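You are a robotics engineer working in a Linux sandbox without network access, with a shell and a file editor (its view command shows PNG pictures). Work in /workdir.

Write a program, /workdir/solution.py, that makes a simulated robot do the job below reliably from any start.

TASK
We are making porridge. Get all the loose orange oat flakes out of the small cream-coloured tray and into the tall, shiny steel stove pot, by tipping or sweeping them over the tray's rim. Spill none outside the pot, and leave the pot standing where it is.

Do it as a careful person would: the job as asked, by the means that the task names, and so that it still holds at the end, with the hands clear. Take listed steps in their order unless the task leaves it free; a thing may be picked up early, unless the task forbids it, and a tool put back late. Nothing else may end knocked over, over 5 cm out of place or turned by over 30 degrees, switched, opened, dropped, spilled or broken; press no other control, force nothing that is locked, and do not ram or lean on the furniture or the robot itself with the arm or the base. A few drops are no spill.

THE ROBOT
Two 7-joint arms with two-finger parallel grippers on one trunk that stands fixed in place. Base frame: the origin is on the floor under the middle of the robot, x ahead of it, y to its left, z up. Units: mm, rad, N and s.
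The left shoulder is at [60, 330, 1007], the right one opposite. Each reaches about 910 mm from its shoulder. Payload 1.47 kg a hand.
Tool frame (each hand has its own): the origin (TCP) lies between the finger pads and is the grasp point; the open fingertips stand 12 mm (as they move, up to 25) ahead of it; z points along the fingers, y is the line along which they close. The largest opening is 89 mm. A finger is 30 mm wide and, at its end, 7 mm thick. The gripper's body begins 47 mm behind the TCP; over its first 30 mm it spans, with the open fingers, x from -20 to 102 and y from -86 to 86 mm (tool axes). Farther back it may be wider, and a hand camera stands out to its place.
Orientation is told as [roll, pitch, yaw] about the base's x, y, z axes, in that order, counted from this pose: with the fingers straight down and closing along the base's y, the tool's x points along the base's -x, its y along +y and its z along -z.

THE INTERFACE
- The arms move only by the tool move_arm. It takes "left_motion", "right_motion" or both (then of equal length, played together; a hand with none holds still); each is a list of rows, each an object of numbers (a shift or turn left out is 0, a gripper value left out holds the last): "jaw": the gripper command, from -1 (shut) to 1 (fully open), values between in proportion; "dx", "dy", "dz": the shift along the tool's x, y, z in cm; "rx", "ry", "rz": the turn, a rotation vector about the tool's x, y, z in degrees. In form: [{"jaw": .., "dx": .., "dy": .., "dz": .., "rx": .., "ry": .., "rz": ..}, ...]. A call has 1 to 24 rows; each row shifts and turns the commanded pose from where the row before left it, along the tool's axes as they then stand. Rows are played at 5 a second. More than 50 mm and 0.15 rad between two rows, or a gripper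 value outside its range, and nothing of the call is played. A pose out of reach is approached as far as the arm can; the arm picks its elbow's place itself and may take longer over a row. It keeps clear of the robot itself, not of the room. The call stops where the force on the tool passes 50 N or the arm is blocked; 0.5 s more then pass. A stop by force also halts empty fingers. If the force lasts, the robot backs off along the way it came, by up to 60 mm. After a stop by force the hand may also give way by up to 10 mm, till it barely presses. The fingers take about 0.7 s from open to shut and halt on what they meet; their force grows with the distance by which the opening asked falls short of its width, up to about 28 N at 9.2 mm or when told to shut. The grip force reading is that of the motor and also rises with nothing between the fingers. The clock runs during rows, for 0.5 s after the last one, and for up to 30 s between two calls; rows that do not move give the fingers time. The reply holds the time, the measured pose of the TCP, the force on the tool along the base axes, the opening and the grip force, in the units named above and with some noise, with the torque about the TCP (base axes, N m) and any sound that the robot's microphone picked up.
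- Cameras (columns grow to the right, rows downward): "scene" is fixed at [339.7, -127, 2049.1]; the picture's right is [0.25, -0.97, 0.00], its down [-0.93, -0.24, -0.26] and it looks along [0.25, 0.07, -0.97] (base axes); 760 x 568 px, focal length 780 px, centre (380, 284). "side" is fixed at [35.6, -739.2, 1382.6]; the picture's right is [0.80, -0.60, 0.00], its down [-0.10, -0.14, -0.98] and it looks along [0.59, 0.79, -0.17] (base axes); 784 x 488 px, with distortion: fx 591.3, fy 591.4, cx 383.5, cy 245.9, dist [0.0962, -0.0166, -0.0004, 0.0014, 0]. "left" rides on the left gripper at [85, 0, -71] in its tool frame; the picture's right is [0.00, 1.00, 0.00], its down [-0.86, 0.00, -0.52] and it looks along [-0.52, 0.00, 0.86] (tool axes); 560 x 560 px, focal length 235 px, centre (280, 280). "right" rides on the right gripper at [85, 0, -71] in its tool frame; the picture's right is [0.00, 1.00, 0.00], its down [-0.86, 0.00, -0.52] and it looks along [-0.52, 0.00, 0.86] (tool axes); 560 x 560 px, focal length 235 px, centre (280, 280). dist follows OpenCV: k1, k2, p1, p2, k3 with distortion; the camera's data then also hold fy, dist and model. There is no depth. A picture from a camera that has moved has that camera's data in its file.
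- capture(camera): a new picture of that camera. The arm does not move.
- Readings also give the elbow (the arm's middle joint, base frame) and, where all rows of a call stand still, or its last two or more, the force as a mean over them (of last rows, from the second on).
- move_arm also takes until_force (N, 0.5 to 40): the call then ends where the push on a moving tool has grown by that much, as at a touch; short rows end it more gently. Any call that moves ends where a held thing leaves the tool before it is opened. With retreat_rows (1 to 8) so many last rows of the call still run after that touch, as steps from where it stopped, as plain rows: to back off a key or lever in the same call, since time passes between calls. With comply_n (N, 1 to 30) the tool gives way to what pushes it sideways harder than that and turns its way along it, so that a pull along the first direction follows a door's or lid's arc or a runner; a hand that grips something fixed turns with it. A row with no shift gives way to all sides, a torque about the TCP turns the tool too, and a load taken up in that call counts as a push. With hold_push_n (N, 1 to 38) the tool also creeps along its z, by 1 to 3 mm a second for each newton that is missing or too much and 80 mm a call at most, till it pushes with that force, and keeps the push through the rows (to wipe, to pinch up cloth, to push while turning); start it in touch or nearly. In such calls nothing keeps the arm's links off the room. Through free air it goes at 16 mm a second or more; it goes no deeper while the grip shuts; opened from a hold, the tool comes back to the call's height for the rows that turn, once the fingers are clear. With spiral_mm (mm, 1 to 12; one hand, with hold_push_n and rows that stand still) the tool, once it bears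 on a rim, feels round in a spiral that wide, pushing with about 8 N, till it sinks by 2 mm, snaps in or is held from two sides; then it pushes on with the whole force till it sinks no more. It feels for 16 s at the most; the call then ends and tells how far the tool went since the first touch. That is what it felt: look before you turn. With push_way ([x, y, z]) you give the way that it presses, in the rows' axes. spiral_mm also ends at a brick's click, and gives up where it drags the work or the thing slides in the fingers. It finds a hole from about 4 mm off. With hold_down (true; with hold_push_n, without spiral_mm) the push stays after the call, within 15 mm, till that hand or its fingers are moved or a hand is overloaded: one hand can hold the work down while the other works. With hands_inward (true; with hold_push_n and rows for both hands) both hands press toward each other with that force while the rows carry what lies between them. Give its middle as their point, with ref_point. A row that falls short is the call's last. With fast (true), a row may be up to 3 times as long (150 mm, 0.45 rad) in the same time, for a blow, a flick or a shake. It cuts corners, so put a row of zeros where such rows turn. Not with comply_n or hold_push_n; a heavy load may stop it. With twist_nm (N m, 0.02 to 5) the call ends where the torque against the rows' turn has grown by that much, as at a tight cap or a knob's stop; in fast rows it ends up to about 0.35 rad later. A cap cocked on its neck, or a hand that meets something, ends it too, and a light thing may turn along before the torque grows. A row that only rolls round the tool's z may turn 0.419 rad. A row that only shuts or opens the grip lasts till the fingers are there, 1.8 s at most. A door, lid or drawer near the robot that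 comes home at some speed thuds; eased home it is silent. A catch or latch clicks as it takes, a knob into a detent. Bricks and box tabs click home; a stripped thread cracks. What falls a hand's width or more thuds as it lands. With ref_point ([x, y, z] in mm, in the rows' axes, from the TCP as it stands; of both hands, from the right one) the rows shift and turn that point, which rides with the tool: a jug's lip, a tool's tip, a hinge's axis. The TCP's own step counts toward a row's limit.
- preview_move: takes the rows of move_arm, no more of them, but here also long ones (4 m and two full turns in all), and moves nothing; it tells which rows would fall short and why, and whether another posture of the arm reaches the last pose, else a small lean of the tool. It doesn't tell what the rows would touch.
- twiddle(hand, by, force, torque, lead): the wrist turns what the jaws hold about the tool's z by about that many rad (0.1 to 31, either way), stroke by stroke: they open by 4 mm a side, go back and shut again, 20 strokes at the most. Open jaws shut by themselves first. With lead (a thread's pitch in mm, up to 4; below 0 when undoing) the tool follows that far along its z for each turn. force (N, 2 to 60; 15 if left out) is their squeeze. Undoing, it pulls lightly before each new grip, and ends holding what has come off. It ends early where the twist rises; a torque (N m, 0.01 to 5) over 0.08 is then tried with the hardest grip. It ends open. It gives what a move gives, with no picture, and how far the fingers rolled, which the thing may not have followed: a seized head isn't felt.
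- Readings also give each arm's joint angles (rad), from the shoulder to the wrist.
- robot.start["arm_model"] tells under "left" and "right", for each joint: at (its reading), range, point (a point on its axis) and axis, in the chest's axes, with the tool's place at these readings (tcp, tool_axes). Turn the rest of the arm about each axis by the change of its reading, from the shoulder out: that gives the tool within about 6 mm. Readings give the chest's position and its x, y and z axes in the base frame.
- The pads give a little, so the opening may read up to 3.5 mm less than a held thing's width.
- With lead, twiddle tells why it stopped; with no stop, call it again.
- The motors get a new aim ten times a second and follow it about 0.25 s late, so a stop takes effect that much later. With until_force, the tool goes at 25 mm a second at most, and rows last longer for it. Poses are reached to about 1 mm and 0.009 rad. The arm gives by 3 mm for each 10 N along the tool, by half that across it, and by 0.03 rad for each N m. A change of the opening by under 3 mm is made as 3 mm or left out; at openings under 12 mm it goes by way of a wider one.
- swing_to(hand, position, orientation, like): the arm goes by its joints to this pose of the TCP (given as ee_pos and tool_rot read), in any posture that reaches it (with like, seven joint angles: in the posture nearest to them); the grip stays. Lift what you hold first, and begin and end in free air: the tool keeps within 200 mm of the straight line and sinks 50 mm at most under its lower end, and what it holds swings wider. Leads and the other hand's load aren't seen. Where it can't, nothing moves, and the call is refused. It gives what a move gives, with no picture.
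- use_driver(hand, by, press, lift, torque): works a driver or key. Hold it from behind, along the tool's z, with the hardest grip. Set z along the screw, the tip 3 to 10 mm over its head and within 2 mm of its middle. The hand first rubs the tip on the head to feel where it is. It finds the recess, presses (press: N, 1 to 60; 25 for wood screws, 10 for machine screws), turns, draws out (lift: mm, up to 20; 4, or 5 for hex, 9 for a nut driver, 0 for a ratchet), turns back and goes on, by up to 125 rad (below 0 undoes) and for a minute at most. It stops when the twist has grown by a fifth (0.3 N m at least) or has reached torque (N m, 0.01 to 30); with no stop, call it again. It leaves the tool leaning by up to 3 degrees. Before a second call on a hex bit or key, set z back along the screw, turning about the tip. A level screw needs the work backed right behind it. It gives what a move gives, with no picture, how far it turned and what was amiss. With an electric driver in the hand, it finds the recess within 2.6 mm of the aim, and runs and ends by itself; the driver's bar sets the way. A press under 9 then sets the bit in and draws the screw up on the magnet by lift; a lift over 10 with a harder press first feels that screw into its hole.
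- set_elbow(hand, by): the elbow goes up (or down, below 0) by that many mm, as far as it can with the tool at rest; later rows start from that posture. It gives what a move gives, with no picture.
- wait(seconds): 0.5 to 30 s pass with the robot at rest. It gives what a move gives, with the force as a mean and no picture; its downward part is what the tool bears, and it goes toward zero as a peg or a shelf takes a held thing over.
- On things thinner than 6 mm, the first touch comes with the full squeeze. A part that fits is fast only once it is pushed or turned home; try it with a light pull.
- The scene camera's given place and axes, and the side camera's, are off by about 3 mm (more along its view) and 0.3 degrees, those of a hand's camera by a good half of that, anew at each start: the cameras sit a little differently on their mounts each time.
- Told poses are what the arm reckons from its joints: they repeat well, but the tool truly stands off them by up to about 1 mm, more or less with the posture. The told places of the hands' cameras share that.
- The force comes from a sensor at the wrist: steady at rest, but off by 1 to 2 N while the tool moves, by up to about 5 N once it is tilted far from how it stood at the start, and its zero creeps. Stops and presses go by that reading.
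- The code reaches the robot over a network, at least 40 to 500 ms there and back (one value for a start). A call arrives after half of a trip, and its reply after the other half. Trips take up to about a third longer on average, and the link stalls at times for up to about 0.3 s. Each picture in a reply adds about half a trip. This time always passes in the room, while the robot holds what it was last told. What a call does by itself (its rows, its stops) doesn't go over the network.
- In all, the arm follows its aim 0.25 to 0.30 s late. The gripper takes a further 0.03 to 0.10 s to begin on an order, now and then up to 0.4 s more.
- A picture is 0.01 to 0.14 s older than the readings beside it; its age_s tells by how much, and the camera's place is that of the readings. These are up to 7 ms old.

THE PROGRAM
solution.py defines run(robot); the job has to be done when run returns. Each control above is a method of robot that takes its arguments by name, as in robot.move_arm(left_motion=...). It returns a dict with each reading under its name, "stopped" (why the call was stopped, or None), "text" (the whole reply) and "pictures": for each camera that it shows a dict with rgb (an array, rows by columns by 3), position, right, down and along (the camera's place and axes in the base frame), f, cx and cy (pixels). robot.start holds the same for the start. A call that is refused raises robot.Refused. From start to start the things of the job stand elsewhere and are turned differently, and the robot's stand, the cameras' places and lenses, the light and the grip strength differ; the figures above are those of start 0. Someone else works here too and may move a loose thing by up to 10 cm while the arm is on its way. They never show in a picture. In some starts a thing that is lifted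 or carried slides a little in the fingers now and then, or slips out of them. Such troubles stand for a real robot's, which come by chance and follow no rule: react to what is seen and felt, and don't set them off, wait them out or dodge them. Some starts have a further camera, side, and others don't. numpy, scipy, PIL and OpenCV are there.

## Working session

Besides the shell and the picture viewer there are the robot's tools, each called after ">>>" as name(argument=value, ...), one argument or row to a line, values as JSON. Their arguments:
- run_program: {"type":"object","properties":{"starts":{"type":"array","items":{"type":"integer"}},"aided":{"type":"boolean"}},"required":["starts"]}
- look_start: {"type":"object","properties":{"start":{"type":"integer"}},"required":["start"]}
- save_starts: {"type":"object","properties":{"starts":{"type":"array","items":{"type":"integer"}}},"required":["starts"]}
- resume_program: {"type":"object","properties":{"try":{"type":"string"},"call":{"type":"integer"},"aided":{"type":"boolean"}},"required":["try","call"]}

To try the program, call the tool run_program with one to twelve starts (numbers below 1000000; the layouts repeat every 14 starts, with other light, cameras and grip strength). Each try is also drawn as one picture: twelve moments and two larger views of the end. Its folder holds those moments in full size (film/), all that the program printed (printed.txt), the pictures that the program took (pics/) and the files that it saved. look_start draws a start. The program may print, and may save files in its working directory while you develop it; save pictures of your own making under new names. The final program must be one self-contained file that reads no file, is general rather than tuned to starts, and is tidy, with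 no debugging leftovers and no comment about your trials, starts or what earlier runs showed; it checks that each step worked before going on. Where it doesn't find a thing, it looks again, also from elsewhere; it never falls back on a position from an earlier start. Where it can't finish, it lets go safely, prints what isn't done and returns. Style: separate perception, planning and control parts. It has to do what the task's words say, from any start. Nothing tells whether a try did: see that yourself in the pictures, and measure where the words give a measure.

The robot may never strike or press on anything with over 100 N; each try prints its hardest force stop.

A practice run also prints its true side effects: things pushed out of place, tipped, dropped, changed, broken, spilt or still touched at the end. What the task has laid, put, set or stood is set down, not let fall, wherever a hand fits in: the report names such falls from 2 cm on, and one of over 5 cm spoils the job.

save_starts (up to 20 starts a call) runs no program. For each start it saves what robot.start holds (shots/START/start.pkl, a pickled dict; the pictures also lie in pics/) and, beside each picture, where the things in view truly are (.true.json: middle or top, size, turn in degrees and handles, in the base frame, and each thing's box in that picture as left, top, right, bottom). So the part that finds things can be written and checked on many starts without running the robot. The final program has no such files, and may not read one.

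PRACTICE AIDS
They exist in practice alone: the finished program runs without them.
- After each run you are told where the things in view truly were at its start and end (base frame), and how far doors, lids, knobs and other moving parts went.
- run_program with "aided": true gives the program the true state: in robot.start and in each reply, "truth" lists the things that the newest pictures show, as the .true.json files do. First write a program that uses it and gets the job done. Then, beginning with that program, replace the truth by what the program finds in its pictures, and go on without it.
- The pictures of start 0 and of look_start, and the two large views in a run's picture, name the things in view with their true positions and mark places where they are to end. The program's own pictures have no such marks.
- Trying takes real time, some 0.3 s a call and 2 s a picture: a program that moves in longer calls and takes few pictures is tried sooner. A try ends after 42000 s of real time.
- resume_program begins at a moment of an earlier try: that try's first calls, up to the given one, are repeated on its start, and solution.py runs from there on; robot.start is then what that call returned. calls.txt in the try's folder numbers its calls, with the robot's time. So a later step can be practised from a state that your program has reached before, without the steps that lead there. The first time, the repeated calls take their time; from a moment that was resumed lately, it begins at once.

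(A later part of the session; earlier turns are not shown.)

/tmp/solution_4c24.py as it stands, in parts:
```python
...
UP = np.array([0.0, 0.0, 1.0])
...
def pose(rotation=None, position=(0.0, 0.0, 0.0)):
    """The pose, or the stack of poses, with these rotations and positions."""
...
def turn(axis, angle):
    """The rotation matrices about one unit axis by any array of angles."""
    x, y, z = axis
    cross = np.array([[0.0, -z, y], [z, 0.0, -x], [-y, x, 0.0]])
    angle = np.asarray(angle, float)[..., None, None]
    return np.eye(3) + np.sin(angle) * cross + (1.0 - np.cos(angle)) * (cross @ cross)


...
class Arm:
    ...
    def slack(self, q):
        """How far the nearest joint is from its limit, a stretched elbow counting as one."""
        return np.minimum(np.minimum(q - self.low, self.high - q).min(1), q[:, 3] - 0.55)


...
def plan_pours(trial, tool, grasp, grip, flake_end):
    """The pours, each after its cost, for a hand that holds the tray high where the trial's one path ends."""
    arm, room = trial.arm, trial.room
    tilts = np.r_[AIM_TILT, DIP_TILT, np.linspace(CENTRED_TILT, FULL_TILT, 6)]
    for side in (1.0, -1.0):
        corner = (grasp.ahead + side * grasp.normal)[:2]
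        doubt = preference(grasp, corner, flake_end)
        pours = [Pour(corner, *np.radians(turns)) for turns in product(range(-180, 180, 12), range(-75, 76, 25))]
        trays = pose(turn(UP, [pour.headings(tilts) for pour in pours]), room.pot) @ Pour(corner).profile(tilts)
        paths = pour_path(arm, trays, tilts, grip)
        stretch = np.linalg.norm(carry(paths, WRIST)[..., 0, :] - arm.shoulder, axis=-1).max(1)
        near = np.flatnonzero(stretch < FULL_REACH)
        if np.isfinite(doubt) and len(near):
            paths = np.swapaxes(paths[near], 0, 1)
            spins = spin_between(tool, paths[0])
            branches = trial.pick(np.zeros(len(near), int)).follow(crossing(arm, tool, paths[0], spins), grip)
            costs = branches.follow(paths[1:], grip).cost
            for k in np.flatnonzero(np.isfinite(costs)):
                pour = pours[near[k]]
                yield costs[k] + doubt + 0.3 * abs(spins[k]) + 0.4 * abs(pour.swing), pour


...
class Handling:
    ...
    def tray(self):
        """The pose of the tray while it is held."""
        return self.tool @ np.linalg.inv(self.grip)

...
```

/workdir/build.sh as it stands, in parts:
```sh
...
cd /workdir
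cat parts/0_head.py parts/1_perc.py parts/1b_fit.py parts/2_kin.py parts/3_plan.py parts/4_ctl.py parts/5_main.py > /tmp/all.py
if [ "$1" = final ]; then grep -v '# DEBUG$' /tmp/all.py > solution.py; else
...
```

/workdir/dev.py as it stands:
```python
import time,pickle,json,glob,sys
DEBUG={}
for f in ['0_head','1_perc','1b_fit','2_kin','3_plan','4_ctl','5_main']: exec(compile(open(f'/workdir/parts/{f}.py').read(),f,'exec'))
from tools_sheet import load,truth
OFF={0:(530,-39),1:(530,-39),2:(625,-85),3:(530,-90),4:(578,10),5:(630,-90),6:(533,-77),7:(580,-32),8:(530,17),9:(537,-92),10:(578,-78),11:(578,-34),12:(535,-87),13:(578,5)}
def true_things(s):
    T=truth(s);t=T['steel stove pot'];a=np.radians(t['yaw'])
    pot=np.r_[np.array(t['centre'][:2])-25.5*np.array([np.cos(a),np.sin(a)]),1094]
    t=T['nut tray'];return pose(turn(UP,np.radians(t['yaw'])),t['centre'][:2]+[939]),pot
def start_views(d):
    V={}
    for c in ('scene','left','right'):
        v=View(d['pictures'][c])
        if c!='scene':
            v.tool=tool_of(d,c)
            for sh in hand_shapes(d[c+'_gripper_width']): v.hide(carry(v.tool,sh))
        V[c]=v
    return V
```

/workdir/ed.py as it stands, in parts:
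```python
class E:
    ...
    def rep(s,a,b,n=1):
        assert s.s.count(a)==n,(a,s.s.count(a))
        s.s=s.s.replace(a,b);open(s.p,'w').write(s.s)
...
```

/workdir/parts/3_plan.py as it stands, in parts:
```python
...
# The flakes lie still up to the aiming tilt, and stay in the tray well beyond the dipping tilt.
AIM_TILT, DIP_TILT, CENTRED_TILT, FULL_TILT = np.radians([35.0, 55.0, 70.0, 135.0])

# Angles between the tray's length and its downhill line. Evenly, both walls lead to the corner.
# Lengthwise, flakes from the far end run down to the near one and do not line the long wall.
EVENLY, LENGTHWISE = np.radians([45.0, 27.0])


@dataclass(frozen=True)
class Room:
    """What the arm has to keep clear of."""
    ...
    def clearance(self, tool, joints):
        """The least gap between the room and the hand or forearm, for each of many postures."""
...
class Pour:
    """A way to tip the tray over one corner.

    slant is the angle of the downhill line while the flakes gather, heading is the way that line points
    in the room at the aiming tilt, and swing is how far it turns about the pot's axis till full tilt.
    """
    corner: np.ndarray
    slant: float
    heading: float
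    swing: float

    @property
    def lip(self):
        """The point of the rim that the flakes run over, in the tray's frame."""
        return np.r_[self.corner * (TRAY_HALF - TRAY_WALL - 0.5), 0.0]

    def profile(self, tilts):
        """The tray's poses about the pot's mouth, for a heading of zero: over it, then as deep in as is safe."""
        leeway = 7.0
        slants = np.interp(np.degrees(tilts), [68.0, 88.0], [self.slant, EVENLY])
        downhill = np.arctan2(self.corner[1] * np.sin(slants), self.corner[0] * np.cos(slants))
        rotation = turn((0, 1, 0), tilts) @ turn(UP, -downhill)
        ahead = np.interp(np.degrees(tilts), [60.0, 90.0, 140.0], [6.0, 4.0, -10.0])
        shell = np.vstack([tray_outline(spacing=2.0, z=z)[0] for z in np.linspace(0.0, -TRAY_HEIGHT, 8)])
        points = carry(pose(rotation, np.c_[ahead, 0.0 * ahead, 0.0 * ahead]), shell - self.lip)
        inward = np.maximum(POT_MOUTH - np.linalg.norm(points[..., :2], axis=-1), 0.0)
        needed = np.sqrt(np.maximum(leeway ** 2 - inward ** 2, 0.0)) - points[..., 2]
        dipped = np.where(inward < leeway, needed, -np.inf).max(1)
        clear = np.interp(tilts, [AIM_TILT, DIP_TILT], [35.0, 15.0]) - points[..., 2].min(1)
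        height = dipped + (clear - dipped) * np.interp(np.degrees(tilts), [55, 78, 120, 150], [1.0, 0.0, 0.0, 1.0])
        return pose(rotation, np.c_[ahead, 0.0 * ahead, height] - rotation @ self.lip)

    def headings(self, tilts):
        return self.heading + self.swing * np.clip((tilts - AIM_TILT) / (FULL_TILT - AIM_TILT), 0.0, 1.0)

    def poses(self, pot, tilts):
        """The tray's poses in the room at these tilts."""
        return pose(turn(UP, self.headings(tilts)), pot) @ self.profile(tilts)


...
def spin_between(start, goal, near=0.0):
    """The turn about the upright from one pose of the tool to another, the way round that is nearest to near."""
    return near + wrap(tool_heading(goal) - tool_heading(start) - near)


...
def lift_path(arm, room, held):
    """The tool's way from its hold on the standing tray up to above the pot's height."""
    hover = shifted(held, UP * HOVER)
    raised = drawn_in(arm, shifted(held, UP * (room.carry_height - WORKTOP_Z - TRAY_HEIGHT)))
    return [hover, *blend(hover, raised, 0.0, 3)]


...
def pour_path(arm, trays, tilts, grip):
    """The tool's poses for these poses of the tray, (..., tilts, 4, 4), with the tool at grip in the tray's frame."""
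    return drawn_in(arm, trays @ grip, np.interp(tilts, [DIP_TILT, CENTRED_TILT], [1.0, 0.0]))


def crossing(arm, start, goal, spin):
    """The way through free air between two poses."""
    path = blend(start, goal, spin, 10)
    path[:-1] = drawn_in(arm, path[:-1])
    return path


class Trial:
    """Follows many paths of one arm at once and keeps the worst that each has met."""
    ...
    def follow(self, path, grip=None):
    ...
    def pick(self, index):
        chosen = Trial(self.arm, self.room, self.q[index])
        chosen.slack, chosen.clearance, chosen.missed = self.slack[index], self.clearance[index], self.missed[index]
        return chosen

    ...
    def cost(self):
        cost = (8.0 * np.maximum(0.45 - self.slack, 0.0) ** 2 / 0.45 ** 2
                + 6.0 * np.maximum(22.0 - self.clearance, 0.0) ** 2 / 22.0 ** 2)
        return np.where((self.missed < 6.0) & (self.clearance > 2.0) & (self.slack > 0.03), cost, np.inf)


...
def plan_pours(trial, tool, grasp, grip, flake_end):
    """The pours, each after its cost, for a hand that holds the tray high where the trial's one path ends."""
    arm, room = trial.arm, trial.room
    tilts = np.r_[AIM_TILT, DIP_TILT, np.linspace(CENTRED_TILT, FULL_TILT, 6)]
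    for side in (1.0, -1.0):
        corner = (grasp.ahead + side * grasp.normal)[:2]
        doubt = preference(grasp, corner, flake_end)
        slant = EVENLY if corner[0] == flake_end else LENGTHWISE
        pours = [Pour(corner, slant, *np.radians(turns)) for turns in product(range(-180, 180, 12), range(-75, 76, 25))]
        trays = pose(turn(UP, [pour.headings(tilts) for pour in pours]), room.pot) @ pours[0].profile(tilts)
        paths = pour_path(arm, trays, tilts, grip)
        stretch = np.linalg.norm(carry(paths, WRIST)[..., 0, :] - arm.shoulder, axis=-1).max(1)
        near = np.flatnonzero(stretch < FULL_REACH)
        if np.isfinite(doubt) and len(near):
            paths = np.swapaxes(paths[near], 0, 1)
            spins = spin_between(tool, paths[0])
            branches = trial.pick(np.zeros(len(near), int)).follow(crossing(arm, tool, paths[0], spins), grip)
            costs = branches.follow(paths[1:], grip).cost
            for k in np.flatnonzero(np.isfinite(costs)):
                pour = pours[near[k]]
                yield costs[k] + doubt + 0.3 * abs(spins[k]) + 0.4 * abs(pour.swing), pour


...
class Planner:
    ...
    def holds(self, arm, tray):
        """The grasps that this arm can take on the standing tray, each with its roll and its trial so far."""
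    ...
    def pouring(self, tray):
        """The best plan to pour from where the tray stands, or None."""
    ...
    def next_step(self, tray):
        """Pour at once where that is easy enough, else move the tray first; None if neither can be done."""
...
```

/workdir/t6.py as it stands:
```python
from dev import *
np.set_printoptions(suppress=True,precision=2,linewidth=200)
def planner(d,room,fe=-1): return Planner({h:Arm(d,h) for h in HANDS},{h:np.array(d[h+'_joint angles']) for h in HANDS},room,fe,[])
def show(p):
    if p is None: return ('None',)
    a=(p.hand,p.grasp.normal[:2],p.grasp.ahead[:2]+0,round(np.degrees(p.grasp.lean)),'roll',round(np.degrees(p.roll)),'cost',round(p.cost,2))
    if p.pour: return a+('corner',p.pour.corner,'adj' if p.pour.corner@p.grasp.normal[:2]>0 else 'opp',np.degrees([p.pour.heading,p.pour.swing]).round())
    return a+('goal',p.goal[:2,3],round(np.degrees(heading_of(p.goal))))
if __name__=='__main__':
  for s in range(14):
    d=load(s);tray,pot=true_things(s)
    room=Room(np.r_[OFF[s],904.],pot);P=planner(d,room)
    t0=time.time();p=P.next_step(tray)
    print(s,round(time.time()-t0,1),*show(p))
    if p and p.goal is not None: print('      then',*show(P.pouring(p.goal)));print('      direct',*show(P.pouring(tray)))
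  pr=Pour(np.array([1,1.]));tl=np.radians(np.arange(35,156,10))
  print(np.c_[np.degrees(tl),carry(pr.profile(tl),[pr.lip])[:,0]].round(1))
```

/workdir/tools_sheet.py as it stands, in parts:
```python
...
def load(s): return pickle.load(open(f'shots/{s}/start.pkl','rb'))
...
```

```bash
cd /workdir && cat ed.py && python3 - <<'EOF'
from ed import E
e=E('parts/3_plan.py')
e.rep('''
# Angles between the tray's length and its downhill line. Evenly, both walls lead to the corner.
# Lengthwise, flakes from the far end run down to the near one and do not line the long wall.
EVENLY, LENGTHWISE = np.radians([45.0, 27.0])
''','')
e.rep('''    slant is the angle of the downhill line while the flakes gather, heading is the way that line points
    in the room at the aiming tilt, and swing is how far it turns about the pot's axis till full tilt.
    """
    corner: np.ndarray
    slant: float
''','''    heading is the way the tray's downhill line points in the room at the aiming tilt,
    and swing is how far it turns about the pot's axis till full tilt.
    """
    corner: np.ndarray
''')
e.rep('''    def profile(self, tilts):
        """The tray's poses about the pot's mouth, for a heading of zero: over it, then as deep in as is safe."""
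        leeway = 7.0
        slants = np.interp(np.degrees(tilts), [68.0, 88.0], [self.slant, EVENLY])
''','''    def profile(self, tilts, sways=0.0):
        """The tray's poses about the pot's mouth, for a heading of zero: over it, then as deep in as is safe.

        Both walls lead down to the corner alike, unless a sway makes the long one steeper by so much.
        """
        leeway = 7.0
        slants = np.pi / 4.0 - sways
''')
e.rep('''    def poses(self, pot, tilts):
        """The tray's poses in the room at these tilts."""
        return pose(turn(UP, self.headings(tilts)), pot) @ self.profile(tilts)
''','''    def poses(self, pot, tilts, sways=0.0):
        """The tray's poses in the room at these tilts."""
        return pose(turn(UP, self.headings(tilts)), pot) @ self.profile(tilts, sways)
''')
e.rep('''        slant = EVENLY if corner[0] == flake_end else LENGTHWISE
        pours = [Pour(corner, slant, *np.radians(turns)) for turns in product(range(-180, 180, 12), range(-75, 76, 25))]
''','''        pours = [Pour(corner, *np.radians(turns)) for turns in product(range(-180, 180, 12), range(-75, 76, 25))]
''')
EOF
cp solution.py /tmp/keep.py; ./build.sh final; diff solution.py /tmp/solution_4c24.py; cp /tmp/keep.py solution.py; cat parts/2_kin.py
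```

```text
class E:
    def __init__(s,p): s.p=p;s.s=open(p).read()
    def rep(s,a,b,n=1):
        assert s.s.count(a)==n,(a,s.s.count(a))
        s.s=s.s.replace(a,b);open(s.p,'w').write(s.s)
    def span(s,a,b,new):
        i=s.s.index(a);j=s.s.index(b,i) if b else len(s.s)
        s.rep(s.s[i:j],new)
1422 solution.py
653,654c653,654
<     heading is the way the tray's downhill line points in the room at the aiming tilt,
<     and swing is how far it turns about the pot's axis till full tilt.
---
>     heading is the way that corner points in the room at the aiming tilt, and swing is how far
>     the tray turns about the pot's axis from there till full tilt.
657,658c657,658
<     heading: float
<     swing: float
---
>     heading: float = 0.0
>     swing: float = 0.0
665,669c665,666
<     def profile(self, tilts, sways=0.0):
<         """The tray's poses about the pot's mouth, for a heading of zero: over it, then as deep in as is safe.
< 
<         Both walls lead down to the corner alike, unless a sway makes the long one steeper by so much.
<         """
---
>     def profile(self, tilts):
>         """The tray's poses about the pot's mouth, for a heading of zero: over it, then as deep in as is safe."""
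671,673c668
<         slants = np.pi / 4.0 - sways
<         downhill = np.arctan2(self.corner[1] * np.sin(slants), self.corner[0] * np.cos(slants))
<         rotation = turn((0, 1, 0), tilts) @ turn(UP, -downhill)
---
>         rotation = turn((0, 1, 0), tilts) @ turn(UP, -np.arctan2(self.corner[1], self.corner[0]))
687c682
<     def poses(self, pot, tilts, sways=0.0):
---
>     def poses(self, pot, tilts):
689c684
<         return pose(turn(UP, self.headings(tilts)), pot) @ self.profile(tilts, sways)
---
>         return pose(turn(UP, self.headings(tilts)), pot) @ self.profile(tilts)
854c849
<         trays = pose(turn(UP, [pour.headings(tilts) for pour in pours]), room.pot) @ pours[0].profile(tilts)
---
>         trays = pose(turn(UP, [pour.headings(tilts) for pour in pours]), room.pot) @ Pour(corner).profile(tilts)
# ======================================================================================
# Planning
# ======================================================================================

class Arm:
    """The kinematics of one arm, for many postures at a time."""

    def __init__(self, start, hand):
        self.hand = hand
        model = start["arm_model"][hand]
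        chest = pose(np.array(start["chest axes"]).T, start["chest position"])
        axes = np.array(model["axis"]) @ chest[:3, :3].T
        tool_axes = Rotation.from_matrix(np.array(model["tool_axes"]).T).as_matrix()
        self.axes = axes / np.linalg.norm(axes, axis=1, keepdims=True)
        self.points = carry(chest, model["point"])
        self.tool = chest @ pose(tool_axes, model["tcp"])
        self.zero = np.array(model["at"])
        self.low, self.high = np.array(model["range"]).T
        self.shoulder = self.points[1]

    def forward(self, q):
        """The tool's poses, and a point on each joint's axis and that axis, for postures (n, 7)."""
        rotation, shift = np.tile(np.eye(3), (len(q), 1, 1)), np.zeros((len(q), 3))
        points, axes = [], []
        for i in range(7):
            points.append(rotation @ self.points[i] + shift)
            axes.append(rotation @ self.axes[i])
            rotation = rotation @ turn(self.axes[i], q[:, i] - self.zero[i])
            shift = points[-1] - rotation @ self.points[i]
        return pose(rotation, shift) @ self.tool, np.stack(points, 1), np.stack(axes, 1)

    def follow(self, q, target, rounds=4):
        """Move postures by the least joint motion to the targets; also gives what is missed, in mm."""
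        lever = 250.0
        for remaining in range(rounds, -1, -1):
            tool, points, axes = self.forward(q)
            twist = rotvec(target[..., :3, :3] @ np.swapaxes(tool[:, :3, :3], 1, 2))
            error = np.c_[(target[..., :3, 3] - tool[:, :3, 3]) / lever, twist]
            if not remaining:
                return q, np.linalg.norm(error, axis=1) * lever, points
            rows = np.concatenate([np.cross(axes, tool[:, None, :3, 3] - points) / lever, axes], 2)
            normal = np.swapaxes(rows, 1, 2) @ rows + 0.003 * np.eye(6)
            step = (rows @ np.linalg.solve(normal, error[..., None]))[..., 0]
            step /= np.maximum(1.0, np.abs(step).max(1, keepdims=True) / 0.5)
            q = np.clip(q + step, self.low, self.high)

    def slack(self, q):
        """How far the nearest joint is from its limit, a stretched elbow counting as one."""
        return np.minimum(np.minimum(q - self.low, self.high - q).min(1), q[:, 3] - 0.55)
```

```bash
cd /workdir && cat > t26.py <<'EOF'
from t6 import *
for s in range(14):
    d=load(s);tray,pot=true_things(s)
    room=Room(np.r_[OFF[s],904.],pot);P=planner(d,room)
    p=P.next_step(tray)
    if p.pour is None: tray=p.goal;p=P.pouring(tray)
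    arm=P.arms[p.hand]
    tr=[t for g,r,t in P.holds(arm,tray) if np.allclose(g.tool,p.grasp.tool) and abs(r-p.roll)<1e-6][0]
    up=lift_path(arm,room,tray@p.grasp.tool);tr.follow(up);g=p.grasp.tool
    print(s,'far ' if p.pour.corner[0]!=-1 else 'near',*show(p))
    for T in (70,80,86):
        tl=np.radians(np.linspace(35,T,8));path=pour_path(arm,p.pour.poses(pot,tl),tl,g)
        t=tr.pick([0]).follow(crossing(arm,up[-1],path[0],spin_between(up[-1],path[0]))).follow(path)
        out=[]
        for sw in (-20,-15,-10,0,10,15,20,25):
            sws=np.radians(np.linspace(0,sw,6));tl=np.full(6,np.radians(T))
            u=Trial(arm,room,t.q.copy()).follow(pour_path(arm,p.pour.poses(pot,tl,sws),tl,g),g)
            out.append(f'{sw:3d}:{u.cost[0]:4.1f}({u.slack[0]:.2f},{u.clearance[0]:3.0f},{u.missed[0]:2.0f})')
        print('   ',T,*out)
EOF
python3 t26.py
```

```text
0 far  right [0. 1.] [1. 0.] 40 roll -100 cost 2.09 corner [ 1. -1.] opp [-96.   0.]
    70 -20: 0.0(1.01,110, 0) -15: 0.0(1.01,113, 0) -10: 0.0(1.01,113, 0)   0: 0.0(1.01,113, 0)  10: 0.0(0.72, 99, 0)  15: 0.0(0.54, 86, 0)  20: 0.8(0.31, 69, 0)  25: inf(-0.13, 49, 2)
    80 -20: 0.0(1.12, 96, 0) -15: 0.0(1.14, 97, 0) -10: 0.0(1.14, 98, 0)   0: 0.0(1.14, 99, 0)  10: 0.0(0.88, 89, 0)  15: 0.0(0.72, 74, 0)  20: 0.0(0.54, 59, 0)  25: 0.7(0.32, 40, 0)
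    86 -20: 0.0(1.09, 91, 0) -15: 0.0(1.16, 91, 0) -10: 0.0(1.19, 91, 0)   0: 0.0(1.19, 91, 0)  10: 0.0(0.94, 90, 0)  15: 0.0(0.79, 74, 0)  20: 0.0(0.63, 60, 0)  25: 0.0(0.44, 45, 0)
1 near right [ 0. -1.] [-1.  0.] 55 roll -183 cost 0.54 corner [-1.  1.] opp [-84.   0.]
    70 -20: 0.0(0.86,111, 0) -15: 0.0(0.86,114, 0) -10: 0.0(0.86,116, 0)   0: 0.0(0.86,120, 0)  10: 0.0(0.43,120, 0)  15: inf(-0.01, 94, 1)  20: inf(-0.16, 69,26)  25: inf(-0.50, 47,45)
    80 -20: 0.0(0.99, 98, 0) -15: 0.0(0.99,100, 0) -10: 0.0(0.99,101, 0)   0: 0.0(0.99,102, 0)  10: 0.0(0.63,102, 0)  15: 0.3(0.37,102, 0)  20: inf(-0.17, 83, 3)  25: inf(-0.17, 63,27)
    86 -20: 0.0(1.04, 94, 0) -15: 0.0(1.04, 95, 0) -10: 0.0(1.04, 96, 0)   0: 0.0(1.04, 96, 0)  10: 0.0(0.70, 96, 0)  15: 0.0(0.47, 96, 0)  20: 4.7(0.10, 80, 0)  25: inf(-0.33, 65,21)
2 far  right [ 0. -1.] [1. 0.] 40 roll -195 cost 2.11 corner [1. 1.] opp [132.   0.]
    70 -20: 0.0(0.46,110, 0) -15: 0.0(0.46,113, 0) -10: 0.0(0.46,115, 0)   0: 0.0(0.46,120, 0)  10: inf(-0.31,120,12)  15: inf(-0.31,120,35)  20: inf(-0.29,115,57)  25: inf(-0.31, 99,73)
    80 -20: 0.0(0.78, 96, 0) -15: 0.0(0.78, 97, 0) -10: 0.0(0.78, 98, 0)   0: 0.0(0.78, 99, 0)  10: 0.1(0.41, 99, 0)  15: 5.5(0.08, 99, 0)  20: inf(-0.40, 99,19)  25: inf(-0.32, 99,43)
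    86 -20: 0.0(0.90, 91, 0) -15: 0.0(0.90, 91, 0) -10: 0.0(0.90, 91, 0)   0: 0.0(0.90, 91, 0)  10: 0.0(0.60, 91, 0)  15: 0.1(0.39, 91, 0)  20: 6.6(0.04, 91, 0)  25: inf(-0.37, 91,21)
3 far  right [ 0. -1.] [1. 0.] 55 roll -172 cost 1.86 corner [1. 1.] opp [108.   0.]
    70 -20: 0.0(0.42,112, 0) -15: 0.0(0.42,115, 0) -10: 0.0(0.42,117, 0)   0: 0.0(0.42,121, 0)  10: inf(-0.31, 78,32)  15: inf(-0.27, 55,49)  20: inf(-0.31, 36,75)  25: inf(-0.55, 25,87)
    80 -20: 0.0(0.54, 99, 0) -15: 0.0(0.54,100, 0) -10: 0.0(0.54,101, 0)   0: 0.0(0.54,103, 0)  10: inf(-0.37,103,15)  15: inf(-0.51, 87,46)  20: inf(-0.55, 67,61)  25: inf(-0.58, 52,80)
    86 -20: 0.0(0.57, 94, 0) -15: 0.0(0.57, 96, 0) -10: 0.0(0.57, 96, 0)   0: 0.0(0.57, 96, 0)  10: inf(-0.30, 96,11)  15: inf(-0.26, 96,45)  20: inf(-0.52, 85,65)  25: inf(-0.52, 70,86)
4 near right [0. 1.] [-1.  0.] 55 roll -137 cost 0.56 corner [-1. -1.] opp [120.   0.]
    70 -20: 0.0(0.44,111, 0) -15: 0.0(0.44,114, 0) -10: 0.0(0.44,116, 0)   0: 0.0(0.44,120, 0)  10: inf(-0.55,120,31)  15: inf(-0.34, 95,52)  20: inf(-0.35, 72,73)  25: inf(-0.48, 52,88)
    80 -20: 0.0(0.63, 98, 0) -15: 0.0(0.63,100, 0) -10: 0.0(0.63,101, 0)   0: 0.0(0.63,102, 0)  10: inf(-0.16,102, 3)  15: inf(-0.37,102,35)  20: inf(-0.32,102,54)  25: inf(-0.50, 89,73)
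    86 -20: 0.0(0.70, 94, 0) -15: 0.0(0.70, 95, 0) -10: 0.0(0.70, 96, 0)   0: 0.0(0.70, 96, 0)  10: 5.4(0.08, 96, 0)  15: inf(-0.32, 96,23)  20: inf(-0.24, 96,54)  25: inf(-0.41, 96,70)
5 far  right [0. 1.] [1. 0.] 48 roll -128 cost 1.99 corner [ 1. -1.] opp [-96.   0.]
    70 -20: 0.0(0.50,111, 0) -15: 0.0(0.50,111, 0) -10: 0.0(0.50,111, 0)   0: 0.0(0.50,111, 0)  10: inf(-0.23, 94,11)  15: inf(-0.49, 88,44)  20: inf(-0.51, 81,61)  25: inf(-0.53, 62,76)
    80 -20: 0.0(0.66, 98, 0) -15: 0.0(0.66, 99, 0) -10: 0.0(0.66,100, 0)   0: 0.0(0.66,101, 0)  10: 5.9(0.06, 93, 0)  15: inf(-0.42, 76,25)  20: inf(-0.40, 61,48)  25: inf(-0.38, 43,70)
    86 -20: 0.0(0.72, 93, 0) -15: 0.0(0.72, 94, 0) -10: 0.0(0.72, 94, 0)   0: 0.0(0.72, 94, 0)  10: 2.1(0.22, 90, 0)  15: inf(-0.32, 73,12)  20: inf(-0.37, 57,44)  25: inf(-0.52, 42,58)
6 near right [0. 1.] [-1.  0.] 48 roll -140 cost 0.27 corner [-1. -1.] opp [84.  0.]
    70 -20: 0.0(0.73,110, 0) -15: 0.0(0.73,113, 0) -10: 0.0(0.73,116, 0)   0: 0.0(0.73,120, 0)  10: 0.3(0.36,120, 0)  15: inf(-0.03,120, 1)  20: inf(-0.16, 97,19)  25: inf(-0.49, 75,40)
    80 -20: 0.0(0.69, 97, 0) -15: 0.0(0.69, 98, 0) -10: 0.0(0.69, 99, 0)   0: 0.0(0.69,101, 0)  10: 1.2(0.28,101, 0)  15: inf(-0.15,101, 4)  20: inf(-0.55,101,34)  25: inf(-0.37, 92,47)
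    86 -20: 0.0(0.65, 92, 0) -15: 0.0(0.65, 93, 0) -10: 0.0(0.65, 94, 0)   0: 0.0(0.65, 94, 0)  10: 2.8(0.18, 94, 0)  15: inf(-0.31, 94,11)  20: inf(-0.39, 94,37)  25: inf(-0.53, 94,51)
7 near left [0. 1.] [-1.  0.] 40 roll 87 cost 1.32 corner [-1. -1.] opp [96.  0.]
    70 -20: 0.3(0.36,109, 0) -15: 0.3(0.36,112, 0) -10: 0.3(0.36,114, 0)   0: 0.3(0.36,119, 0)  10: inf(-0.17,119,22)  15: inf(-0.27,119,40)  20: inf(-0.29,119,64)  25: inf(-0.44,106,74)
    80 -20: 0.0(0.77, 95, 0) -15: 0.0(0.77, 96, 0) -10: 0.0(0.77, 97, 0)   0: 0.0(0.77, 98, 0)  10: 0.1(0.41, 98, 0)  15: 4.7(0.10, 98, 0)  20: inf(-0.33, 98,16)  25: inf(-0.31, 98,42)
    86 -20: 0.0(0.92, 90, 0) -15: 0.0(0.92, 91, 0) -10: 0.0(0.92, 91, 0)   0: 0.0(0.92, 91, 0)  10: 0.0(0.63, 91, 0)  15: 0.0(0.44, 91, 0)  20: 3.0(0.18, 91, 0)  25: inf(-0.05, 91, 9)
8 near right [0. 1.] [-1.  0.] 48 roll -135 cost 0.69 corner [-1. -1.] opp [144.   0.]
    70 -20: 0.2(0.39,110, 0) -15: 0.2(0.39,113, 0) -10: 0.2(0.39,116, 0)   0: 0.2(0.39,120, 0)  10: inf(-0.36, 90,27)  15: inf(-0.45, 73,46)  20: inf(-0.30, 58,66)  25: inf(-0.54, 47,75)
    80 -20: 0.0(0.74, 97, 0) -15: 0.0(0.74, 98, 0) -10: 0.0(0.74, 99, 0)   0: 0.0(0.74,101, 0)  10: 1.0(0.29,101, 0)  15: inf(-0.10,101, 6)  20: inf(-0.32,101,35)  25: inf(-0.56, 97,46)
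    86 -20: 0.0(0.87, 92, 0) -15: 0.0(0.87, 93, 0) -10: 0.0(0.87, 94, 0)   0: 0.0(0.87, 94, 0)  10: 0.0(0.51, 94, 0)  15: 1.8(0.24, 94, 0)  20: inf(-0.07, 94, 8)  25: inf(-0.53, 94,38)
9 near right [ 0. -1.] [-1.  0.] 40 roll -67 cost 2.57 corner [-1.  1.] opp [-84.   0.]
    70 -20: 0.0(0.94,109, 0) -15: 0.0(0.94,112, 0) -10: 0.0(0.94,114, 0)   0: 0.0(0.94,119, 0)  10: 0.0(0.65,111, 0)  15: 0.0(0.45, 96, 0)  20: 3.1(0.17, 75, 0)  25: inf(-0.05, 54,10)
    80 -20: 0.0(1.01, 95, 0) -15: 0.0(1.01, 96, 0) -10: 0.0(1.01, 97, 0)   0: 0.0(1.01, 98, 0)  10: 0.0(0.72, 98, 0)  15: 0.0(0.55, 81, 0)  20: 0.7(0.32, 59, 0)  25: inf(-0.11, 38, 1)
    86 -20: 0.0(1.03, 90, 0) -15: 0.0(1.03, 91, 0) -10: 0.0(1.03, 91, 0)   0: 0.0(1.03, 91, 0)  10: 0.0(0.75, 91, 0)  15: 0.0(0.58, 78, 0)  20: 0.3(0.36, 57, 0)  25: inf(0.02, 35, 0)
10 far  right [0. 1.] [1. 0.] 55 roll -158 cost 1.77 corner [ 1. -1.] opp [-72.   0.]
    70 -20: 0.0(0.58,112, 0) -15: 0.0(0.58,115, 0) -10: 0.0(0.58,117, 0)   0: 0.0(0.58,121, 0)  10: inf(-0.26,115, 8)  15: inf(-0.34, 90,35)  20: inf(-0.46, 67,60)  25: inf(-0.55, 46,81)
    80 -20: 0.0(0.65, 99, 0) -15: 0.0(0.65,100, 0) -10: 0.0(0.65,101, 0)   0: 0.0(0.65,103, 0)  10: inf(-0.07,103, 1)  15: inf(-0.29, 95,34)  20: inf(-0.53, 74,49)  25: inf(-0.55, 57,76)
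    86 -20: 0.0(0.67, 94, 0) -15: 0.0(0.67, 96, 0) -10: 0.0(0.67, 96, 0)   0: 0.0(0.67, 96, 0)  10: inf(0.01, 96, 0)  15: inf(-0.53, 96,30)  20: inf(-0.58, 82,44)  25: inf(-0.48, 68,73)
11 far  right [0. 1.] [1. 0.] 55 roll -142 cost 1.93 corner [ 1. -1.] opp [-72.   0.]
    70 -20: 0.0(0.42,112, 0) -15: 0.0(0.42,115, 0) -10: 0.0(0.42,117, 0)   0: 0.0(0.42,121, 0)  10: inf(-0.35,107,30)  15: inf(-0.41, 82,52)  20: inf(-0.30, 59,75)  25: inf(-0.53, 40,87)
    80 -20: 0.0(0.55, 99, 0) -15: 0.0(0.55,100, 0) -10: 0.0(0.55,101, 0)   0: 0.0(0.55,103, 0)  10: inf(-0.16,103,11)  15: inf(-0.54, 89,38)  20: inf(-0.32, 69,62)  25: inf(-0.45, 53,85)
    86 -20: 0.0(0.58, 94, 0) -15: 0.0(0.58, 96, 0) -10: 0.0(0.58, 96, 0)   0: 0.0(0.58, 96, 0)  10: inf(-0.28, 96, 9)  15: inf(-0.37, 95,38)  20: inf(-0.50, 78,63)  25: inf(-0.54, 65,84)
12 far  right [ 0. -1.] [1. 0.] 48 roll -162 cost 1.68 corner [1. 1.] opp [96.  0.]
    70 -20: 0.0(0.61,111, 0) -15: 0.0(0.61,114, 0) -10: 0.0(0.61,117, 0)   0: 0.0(0.61,121, 0)  10: inf(-0.10,103, 1)  15: inf(-0.29, 79,32)  20: inf(-0.56, 58,44)  25: inf(-0.53, 41,71)
    80 -20: 0.0(0.67, 98, 0) -15: 0.0(0.67, 99, 0) -10: 0.0(0.67,100, 0)   0: 0.0(0.67,101, 0)  10: 4.8(0.10,101, 0)  15: inf(-0.17,101,24)  20: inf(-0.49, 86,47)  25: inf(-0.32, 70,63)
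    86 -20: 0.0(0.67, 93, 0) -15: 0.0(0.67, 94, 0) -10: 0.0(0.67, 94, 0)   0: 0.0(0.67, 94, 0)  10: 4.1(0.13, 94, 0)  15: inf(-0.42, 94,19)  20: inf(-0.36, 94,47)  25: inf(-0.30, 88,62)
13 near right [ 0. -1.] [-1.  0.] 48 roll -108 cost 0.8 corner [-1.  1.] opp [-84.   0.]
    70 -20: 0.0(0.49,110, 0) -15: 0.0(0.49,113, 0) -10: 0.0(0.49,116, 0)   0: 0.0(0.49,120, 0)  10: inf(-0.16,110,15)  15: inf(-0.30, 86,39)  20: inf(-0.42, 64,62)  25: inf(-0.33, 46,83)
    80 -20: 0.0(0.67, 97, 0) -15: 0.0(0.67, 98, 0) -10: 0.0(0.67, 99, 0)   0: 0.0(0.67,101, 0)  10: 5.5(0.08, 96, 0)  15: inf(-0.30, 76,21)  20: inf(-0.16, 59,40)  25: inf(-0.38, 44,65)
    86 -20: 0.0(0.74, 92, 0) -15: 0.0(0.74, 93, 0) -10: 0.0(0.74, 94, 0)   0: 0.0(0.74, 94, 0)  10: 1.5(0.25, 82, 0)  15: inf(-0.31, 59,10)  20: inf(-0.32, 37,41)  25: inf(-0.53, 17,54)
```

```bash
cd /workdir && python3 - <<'EOF'
from ed import E
e=E('parts/3_plan.py')
e.rep('''    heading is the way the tray's downhill line points in the room at the aiming tilt,
    and swing is how far it turns about the pot's axis till full tilt.
    """
    corner: np.ndarray
    heading: float
    swing: float
''','''    sway is how much steeper than the short wall the long one is made while the tray passes upright.
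    heading is the way the corner points in the room at the aiming tilt, and swing is how far
    the tray turns about the pot's axis from there till full tilt.
    """
    corner: np.ndarray
    sway: float
    heading: float
    swing: float
''')
e.rep('''    def profile(self, tilts, sways=0.0):
        """The tray's poses about the pot's mouth, for a heading of zero: over it, then as deep in as is safe.

        Both walls lead down to the corner alike, unless a sway makes the long one steeper by so much.
        """
        leeway = 7.0
        slants = np.pi / 4.0 - sways
''','''    def profile(self, tilts):
        """The tray's poses about the pot's mouth, for a heading of zero: over it, then as deep in as is safe."""
        leeway = 7.0
        slants = np.pi / 4.0 - self.sway * np.interp(np.degrees(tilts), [76.0, 92.0, 112.0], [0.0, 1.0, 0.0])
''')
e.rep('''    def poses(self, pot, tilts, sways=0.0):''','''    def poses(self, pot, tilts):''')
e.rep('''self.profile(tilts, sways)''','''self.profile(tilts)''')
e.rep('''        pours = [Pour(corner, *np.radians(turns)) for turns in product(range(-180, 180, 12), range(-75, 76, 25))]
''','''        sway = 0.0 if corner[0] == flake_end else SWAY
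        pours = [Pour(corner, sway, *np.radians(turns)) for turns in product(range(-180, 180, 12), range(-75, 76, 25))]
''')
e.rep('''    tilts = np.r_[AIM_TILT, DIP_TILT, np.linspace(CENTRED_TILT, FULL_TILT, 6)]
''','''    tilts = np.r_[AIM_TILT, DIP_TILT, np.linspace(CENTRED_TILT, FULL_TILT, 7)]
''')
e.rep('''AIM_TILT, DIP_TILT, CENTRED_TILT, FULL_TILT = np.radians([35.0, 55.0, 70.0, 135.0])
''','''AIM_TILT, DIP_TILT, CENTRED_TILT, FULL_TILT = np.radians([35.0, 55.0, 70.0, 135.0])

# Flakes that come from the far end line the long wall, and run down it only where it is this much steeper.
SWAY = np.radians(8.0)
''')
e=E('t6.py')
e.rep("Pour(np.array([1,1.]))","Pour(np.array([1,1.]),0,0,0)")
EOF
cat > t27.py <<'EOF'
from dev import *
import dev,t6
sw=float(sys.argv[1]);dev.SWAY=np.radians(sw)
for s in (0,2,3,5,10,11,12):
    d=load(s);tray,pot=true_things(s)
    room=Room(np.r_[OFF[s],904.],pot);P=t6.planner(d,room)
    p=P.next_step(tray)
    print(sw,s,*t6.show(p))
    if p and p.goal is not None: print('      then',*t6.show(P.pouring(p.goal)))
EOF
nproc; for s in 0 6 8 10 12; do python3 t27.py $s > /tmp/t27_$s.txt 2>&1 & done; wait; cat /tmp/t27_{0,6,8,10,12}.txt
```

```text
2
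0.0 0 right [0. 1.] [1. 0.] 40 roll -100 cost 2.09 corner [ 1. -1.] opp [-96.   0.]
0.0 2 right [ 0. -1.] [1. 0.] 40 roll -195 cost 2.11 corner [1. 1.] opp [132.   0.]
0.0 3 right [ 0. -1.] [1. 0.] 55 roll -172 cost 1.86 corner [1. 1.] opp [108.   0.]
0.0 5 right [0. 1.] [1. 0.] 48 roll -128 cost 1.99 corner [ 1. -1.] opp [-96.   0.]
0.0 10 right [0. 1.] [1. 0.] 55 roll -158 cost 1.77 corner [ 1. -1.] opp [-72.   0.]
0.0 11 left [1. 0.] [ 0. -1.] 48 roll 162 cost 4.89 goal [668. 146.] 38
      then right [0. 1.] [1. 0.] 55 roll -142 cost 1.93 corner [ 1. -1.] opp [-72.   0.]
0.0 12 right [ 0. -1.] [1. 0.] 48 roll -162 cost 1.68 corner [1. 1.] opp [96.  0.]
6.0 0 right [0. 1.] [1. 0.] 40 roll -100 cost 2.09 corner [ 1. -1.] opp [-96.   0.]
6.0 2 right [ 0. -1.] [1. 0.] 40 roll -195 cost 2.11 corner [1. 1.] opp [132.   0.]
6.0 3 right [0. 1.] [1. 0.] 55 roll -172 cost 1.88 corner [ 1. -1.] opp [-84.   0.]
6.0 5 right [0. 1.] [1. 0.] 48 roll -128 cost 1.99 corner [ 1. -1.] opp [-96.   0.]
6.0 10 right [0. 1.] [1. 0.] 48 roll -158 cost 1.82 corner [ 1. -1.] opp [-84.   0.]
6.0 11 left [1. 0.] [ 0. -1.] 48 roll 162 cost 4.95 goal [668. 146.] 38
      then right [0. 1.] [1. 0.] 55 roll -142 cost 1.99 corner [ 1. -1.] opp [-84.   0.]
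6.0 12 right [ 0. -1.] [1. 0.] 55 roll -162 cost 1.68 corner [1. 1.] opp [96.  0.]
8.0 0 right [0. 1.] [1. 0.] 40 roll -100 cost 2.09 corner [ 1. -1.] opp [-96.   0.]
8.0 2 right [ 0. -1.] [1. 0.] 40 roll -195 cost 2.11 corner [1. 1.] opp [132.   0.]
8.0 3 right [0. 1.] [1. 0.] 55 roll -172 cost 1.89 corner [ 1. -1.] opp [-84.   0.]
8.0 5 right [0. 1.] [1. 0.] 55 roll -128 cost 1.99 corner [ 1. -1.] opp [-96.   0.]
8.0 10 right [0. 1.] [1. 0.] 48 roll -158 cost 1.82 corner [ 1. -1.] opp [-84.   0.]
8.0 11 left [1. 0.] [ 0. -1.] 48 roll 162 cost 4.95 goal [668. 146.] 38
      then right [0. 1.] [1. 0.] 55 roll -142 cost 1.99 corner [ 1. -1.] opp [-84.   0.]
8.0 12 right [ 0. -1.] [1. 0.] 55 roll -162 cost 1.7 corner [1. 1.] opp [96.  0.]
10.0 0 right [0. 1.] [1. 0.] 40 roll -100 cost 2.09 corner [ 1. -1.] opp [-96.   0.]
10.0 2 right [ 0. -1.] [1. 0.] 40 roll -195 cost 2.11 corner [1. 1.] opp [132.   0.]
10.0 3 right [0. 1.] [1. 0.] 55 roll -172 cost 1.94 corner [ 1. -1.] opp [-96.   0.]
10.0 5 right [0. 1.] [1. 0.] 48 roll -128 cost 2.06 corner [ 1. -1.] opp [-108.    0.]
10.0 10 right [0. 1.] [1. 0.] 48 roll -158 cost 1.82 corner [ 1. -1.] opp [-84.   0.]
10.0 11 left [1. 0.] [ 0. -1.] 48 roll 162 cost 4.99 goal [668. 146.] 38
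      then right [0. 1.] [1. 0.] 55 roll -142 cost 2.03 corner [ 1. -1.] opp [-84.   0.]
10.0 12 right [ 0. -1.] [1. 0.] 48 roll -162 cost 1.75 corner [1. 1.] opp [108.   0.]
12.0 0 right [0. 1.] [1. 0.] 40 roll -100 cost 2.09 corner [ 1. -1.] opp [-96.   0.]
12.0 2 right [ 0. -1.] [1. 0.] 40 roll -195 cost 2.11 corner [1. 1.] opp [132.   0.]
12.0 3 right [0. 1.] [1. 0.] 55 roll -172 cost 1.94 corner [ 1. -1.] opp [-96.   0.]
12.0 5 right [0. 1.] [1. 0.] 48 roll -128 cost 2.06 corner [ 1. -1.] opp [-108.    0.]
12.0 10 right [0. 1.] [1. 0.] 48 roll -158 cost 1.89 corner [ 1. -1.] opp [-96.   0.]
12.0 11 left [1. 0.] [ 0. -1.] 48 roll 162 cost 5.01 goal [668. 146.] 38
      then right [0. 1.] [1. 0.] 55 roll -142 cost 2.05 corner [ 1. -1.] opp [-96.   0.]
12.0 12 right [ 0. -1.] [1. 0.] 48 roll -162 cost 1.75 corner [1. 1.] opp [108.   0.]
```

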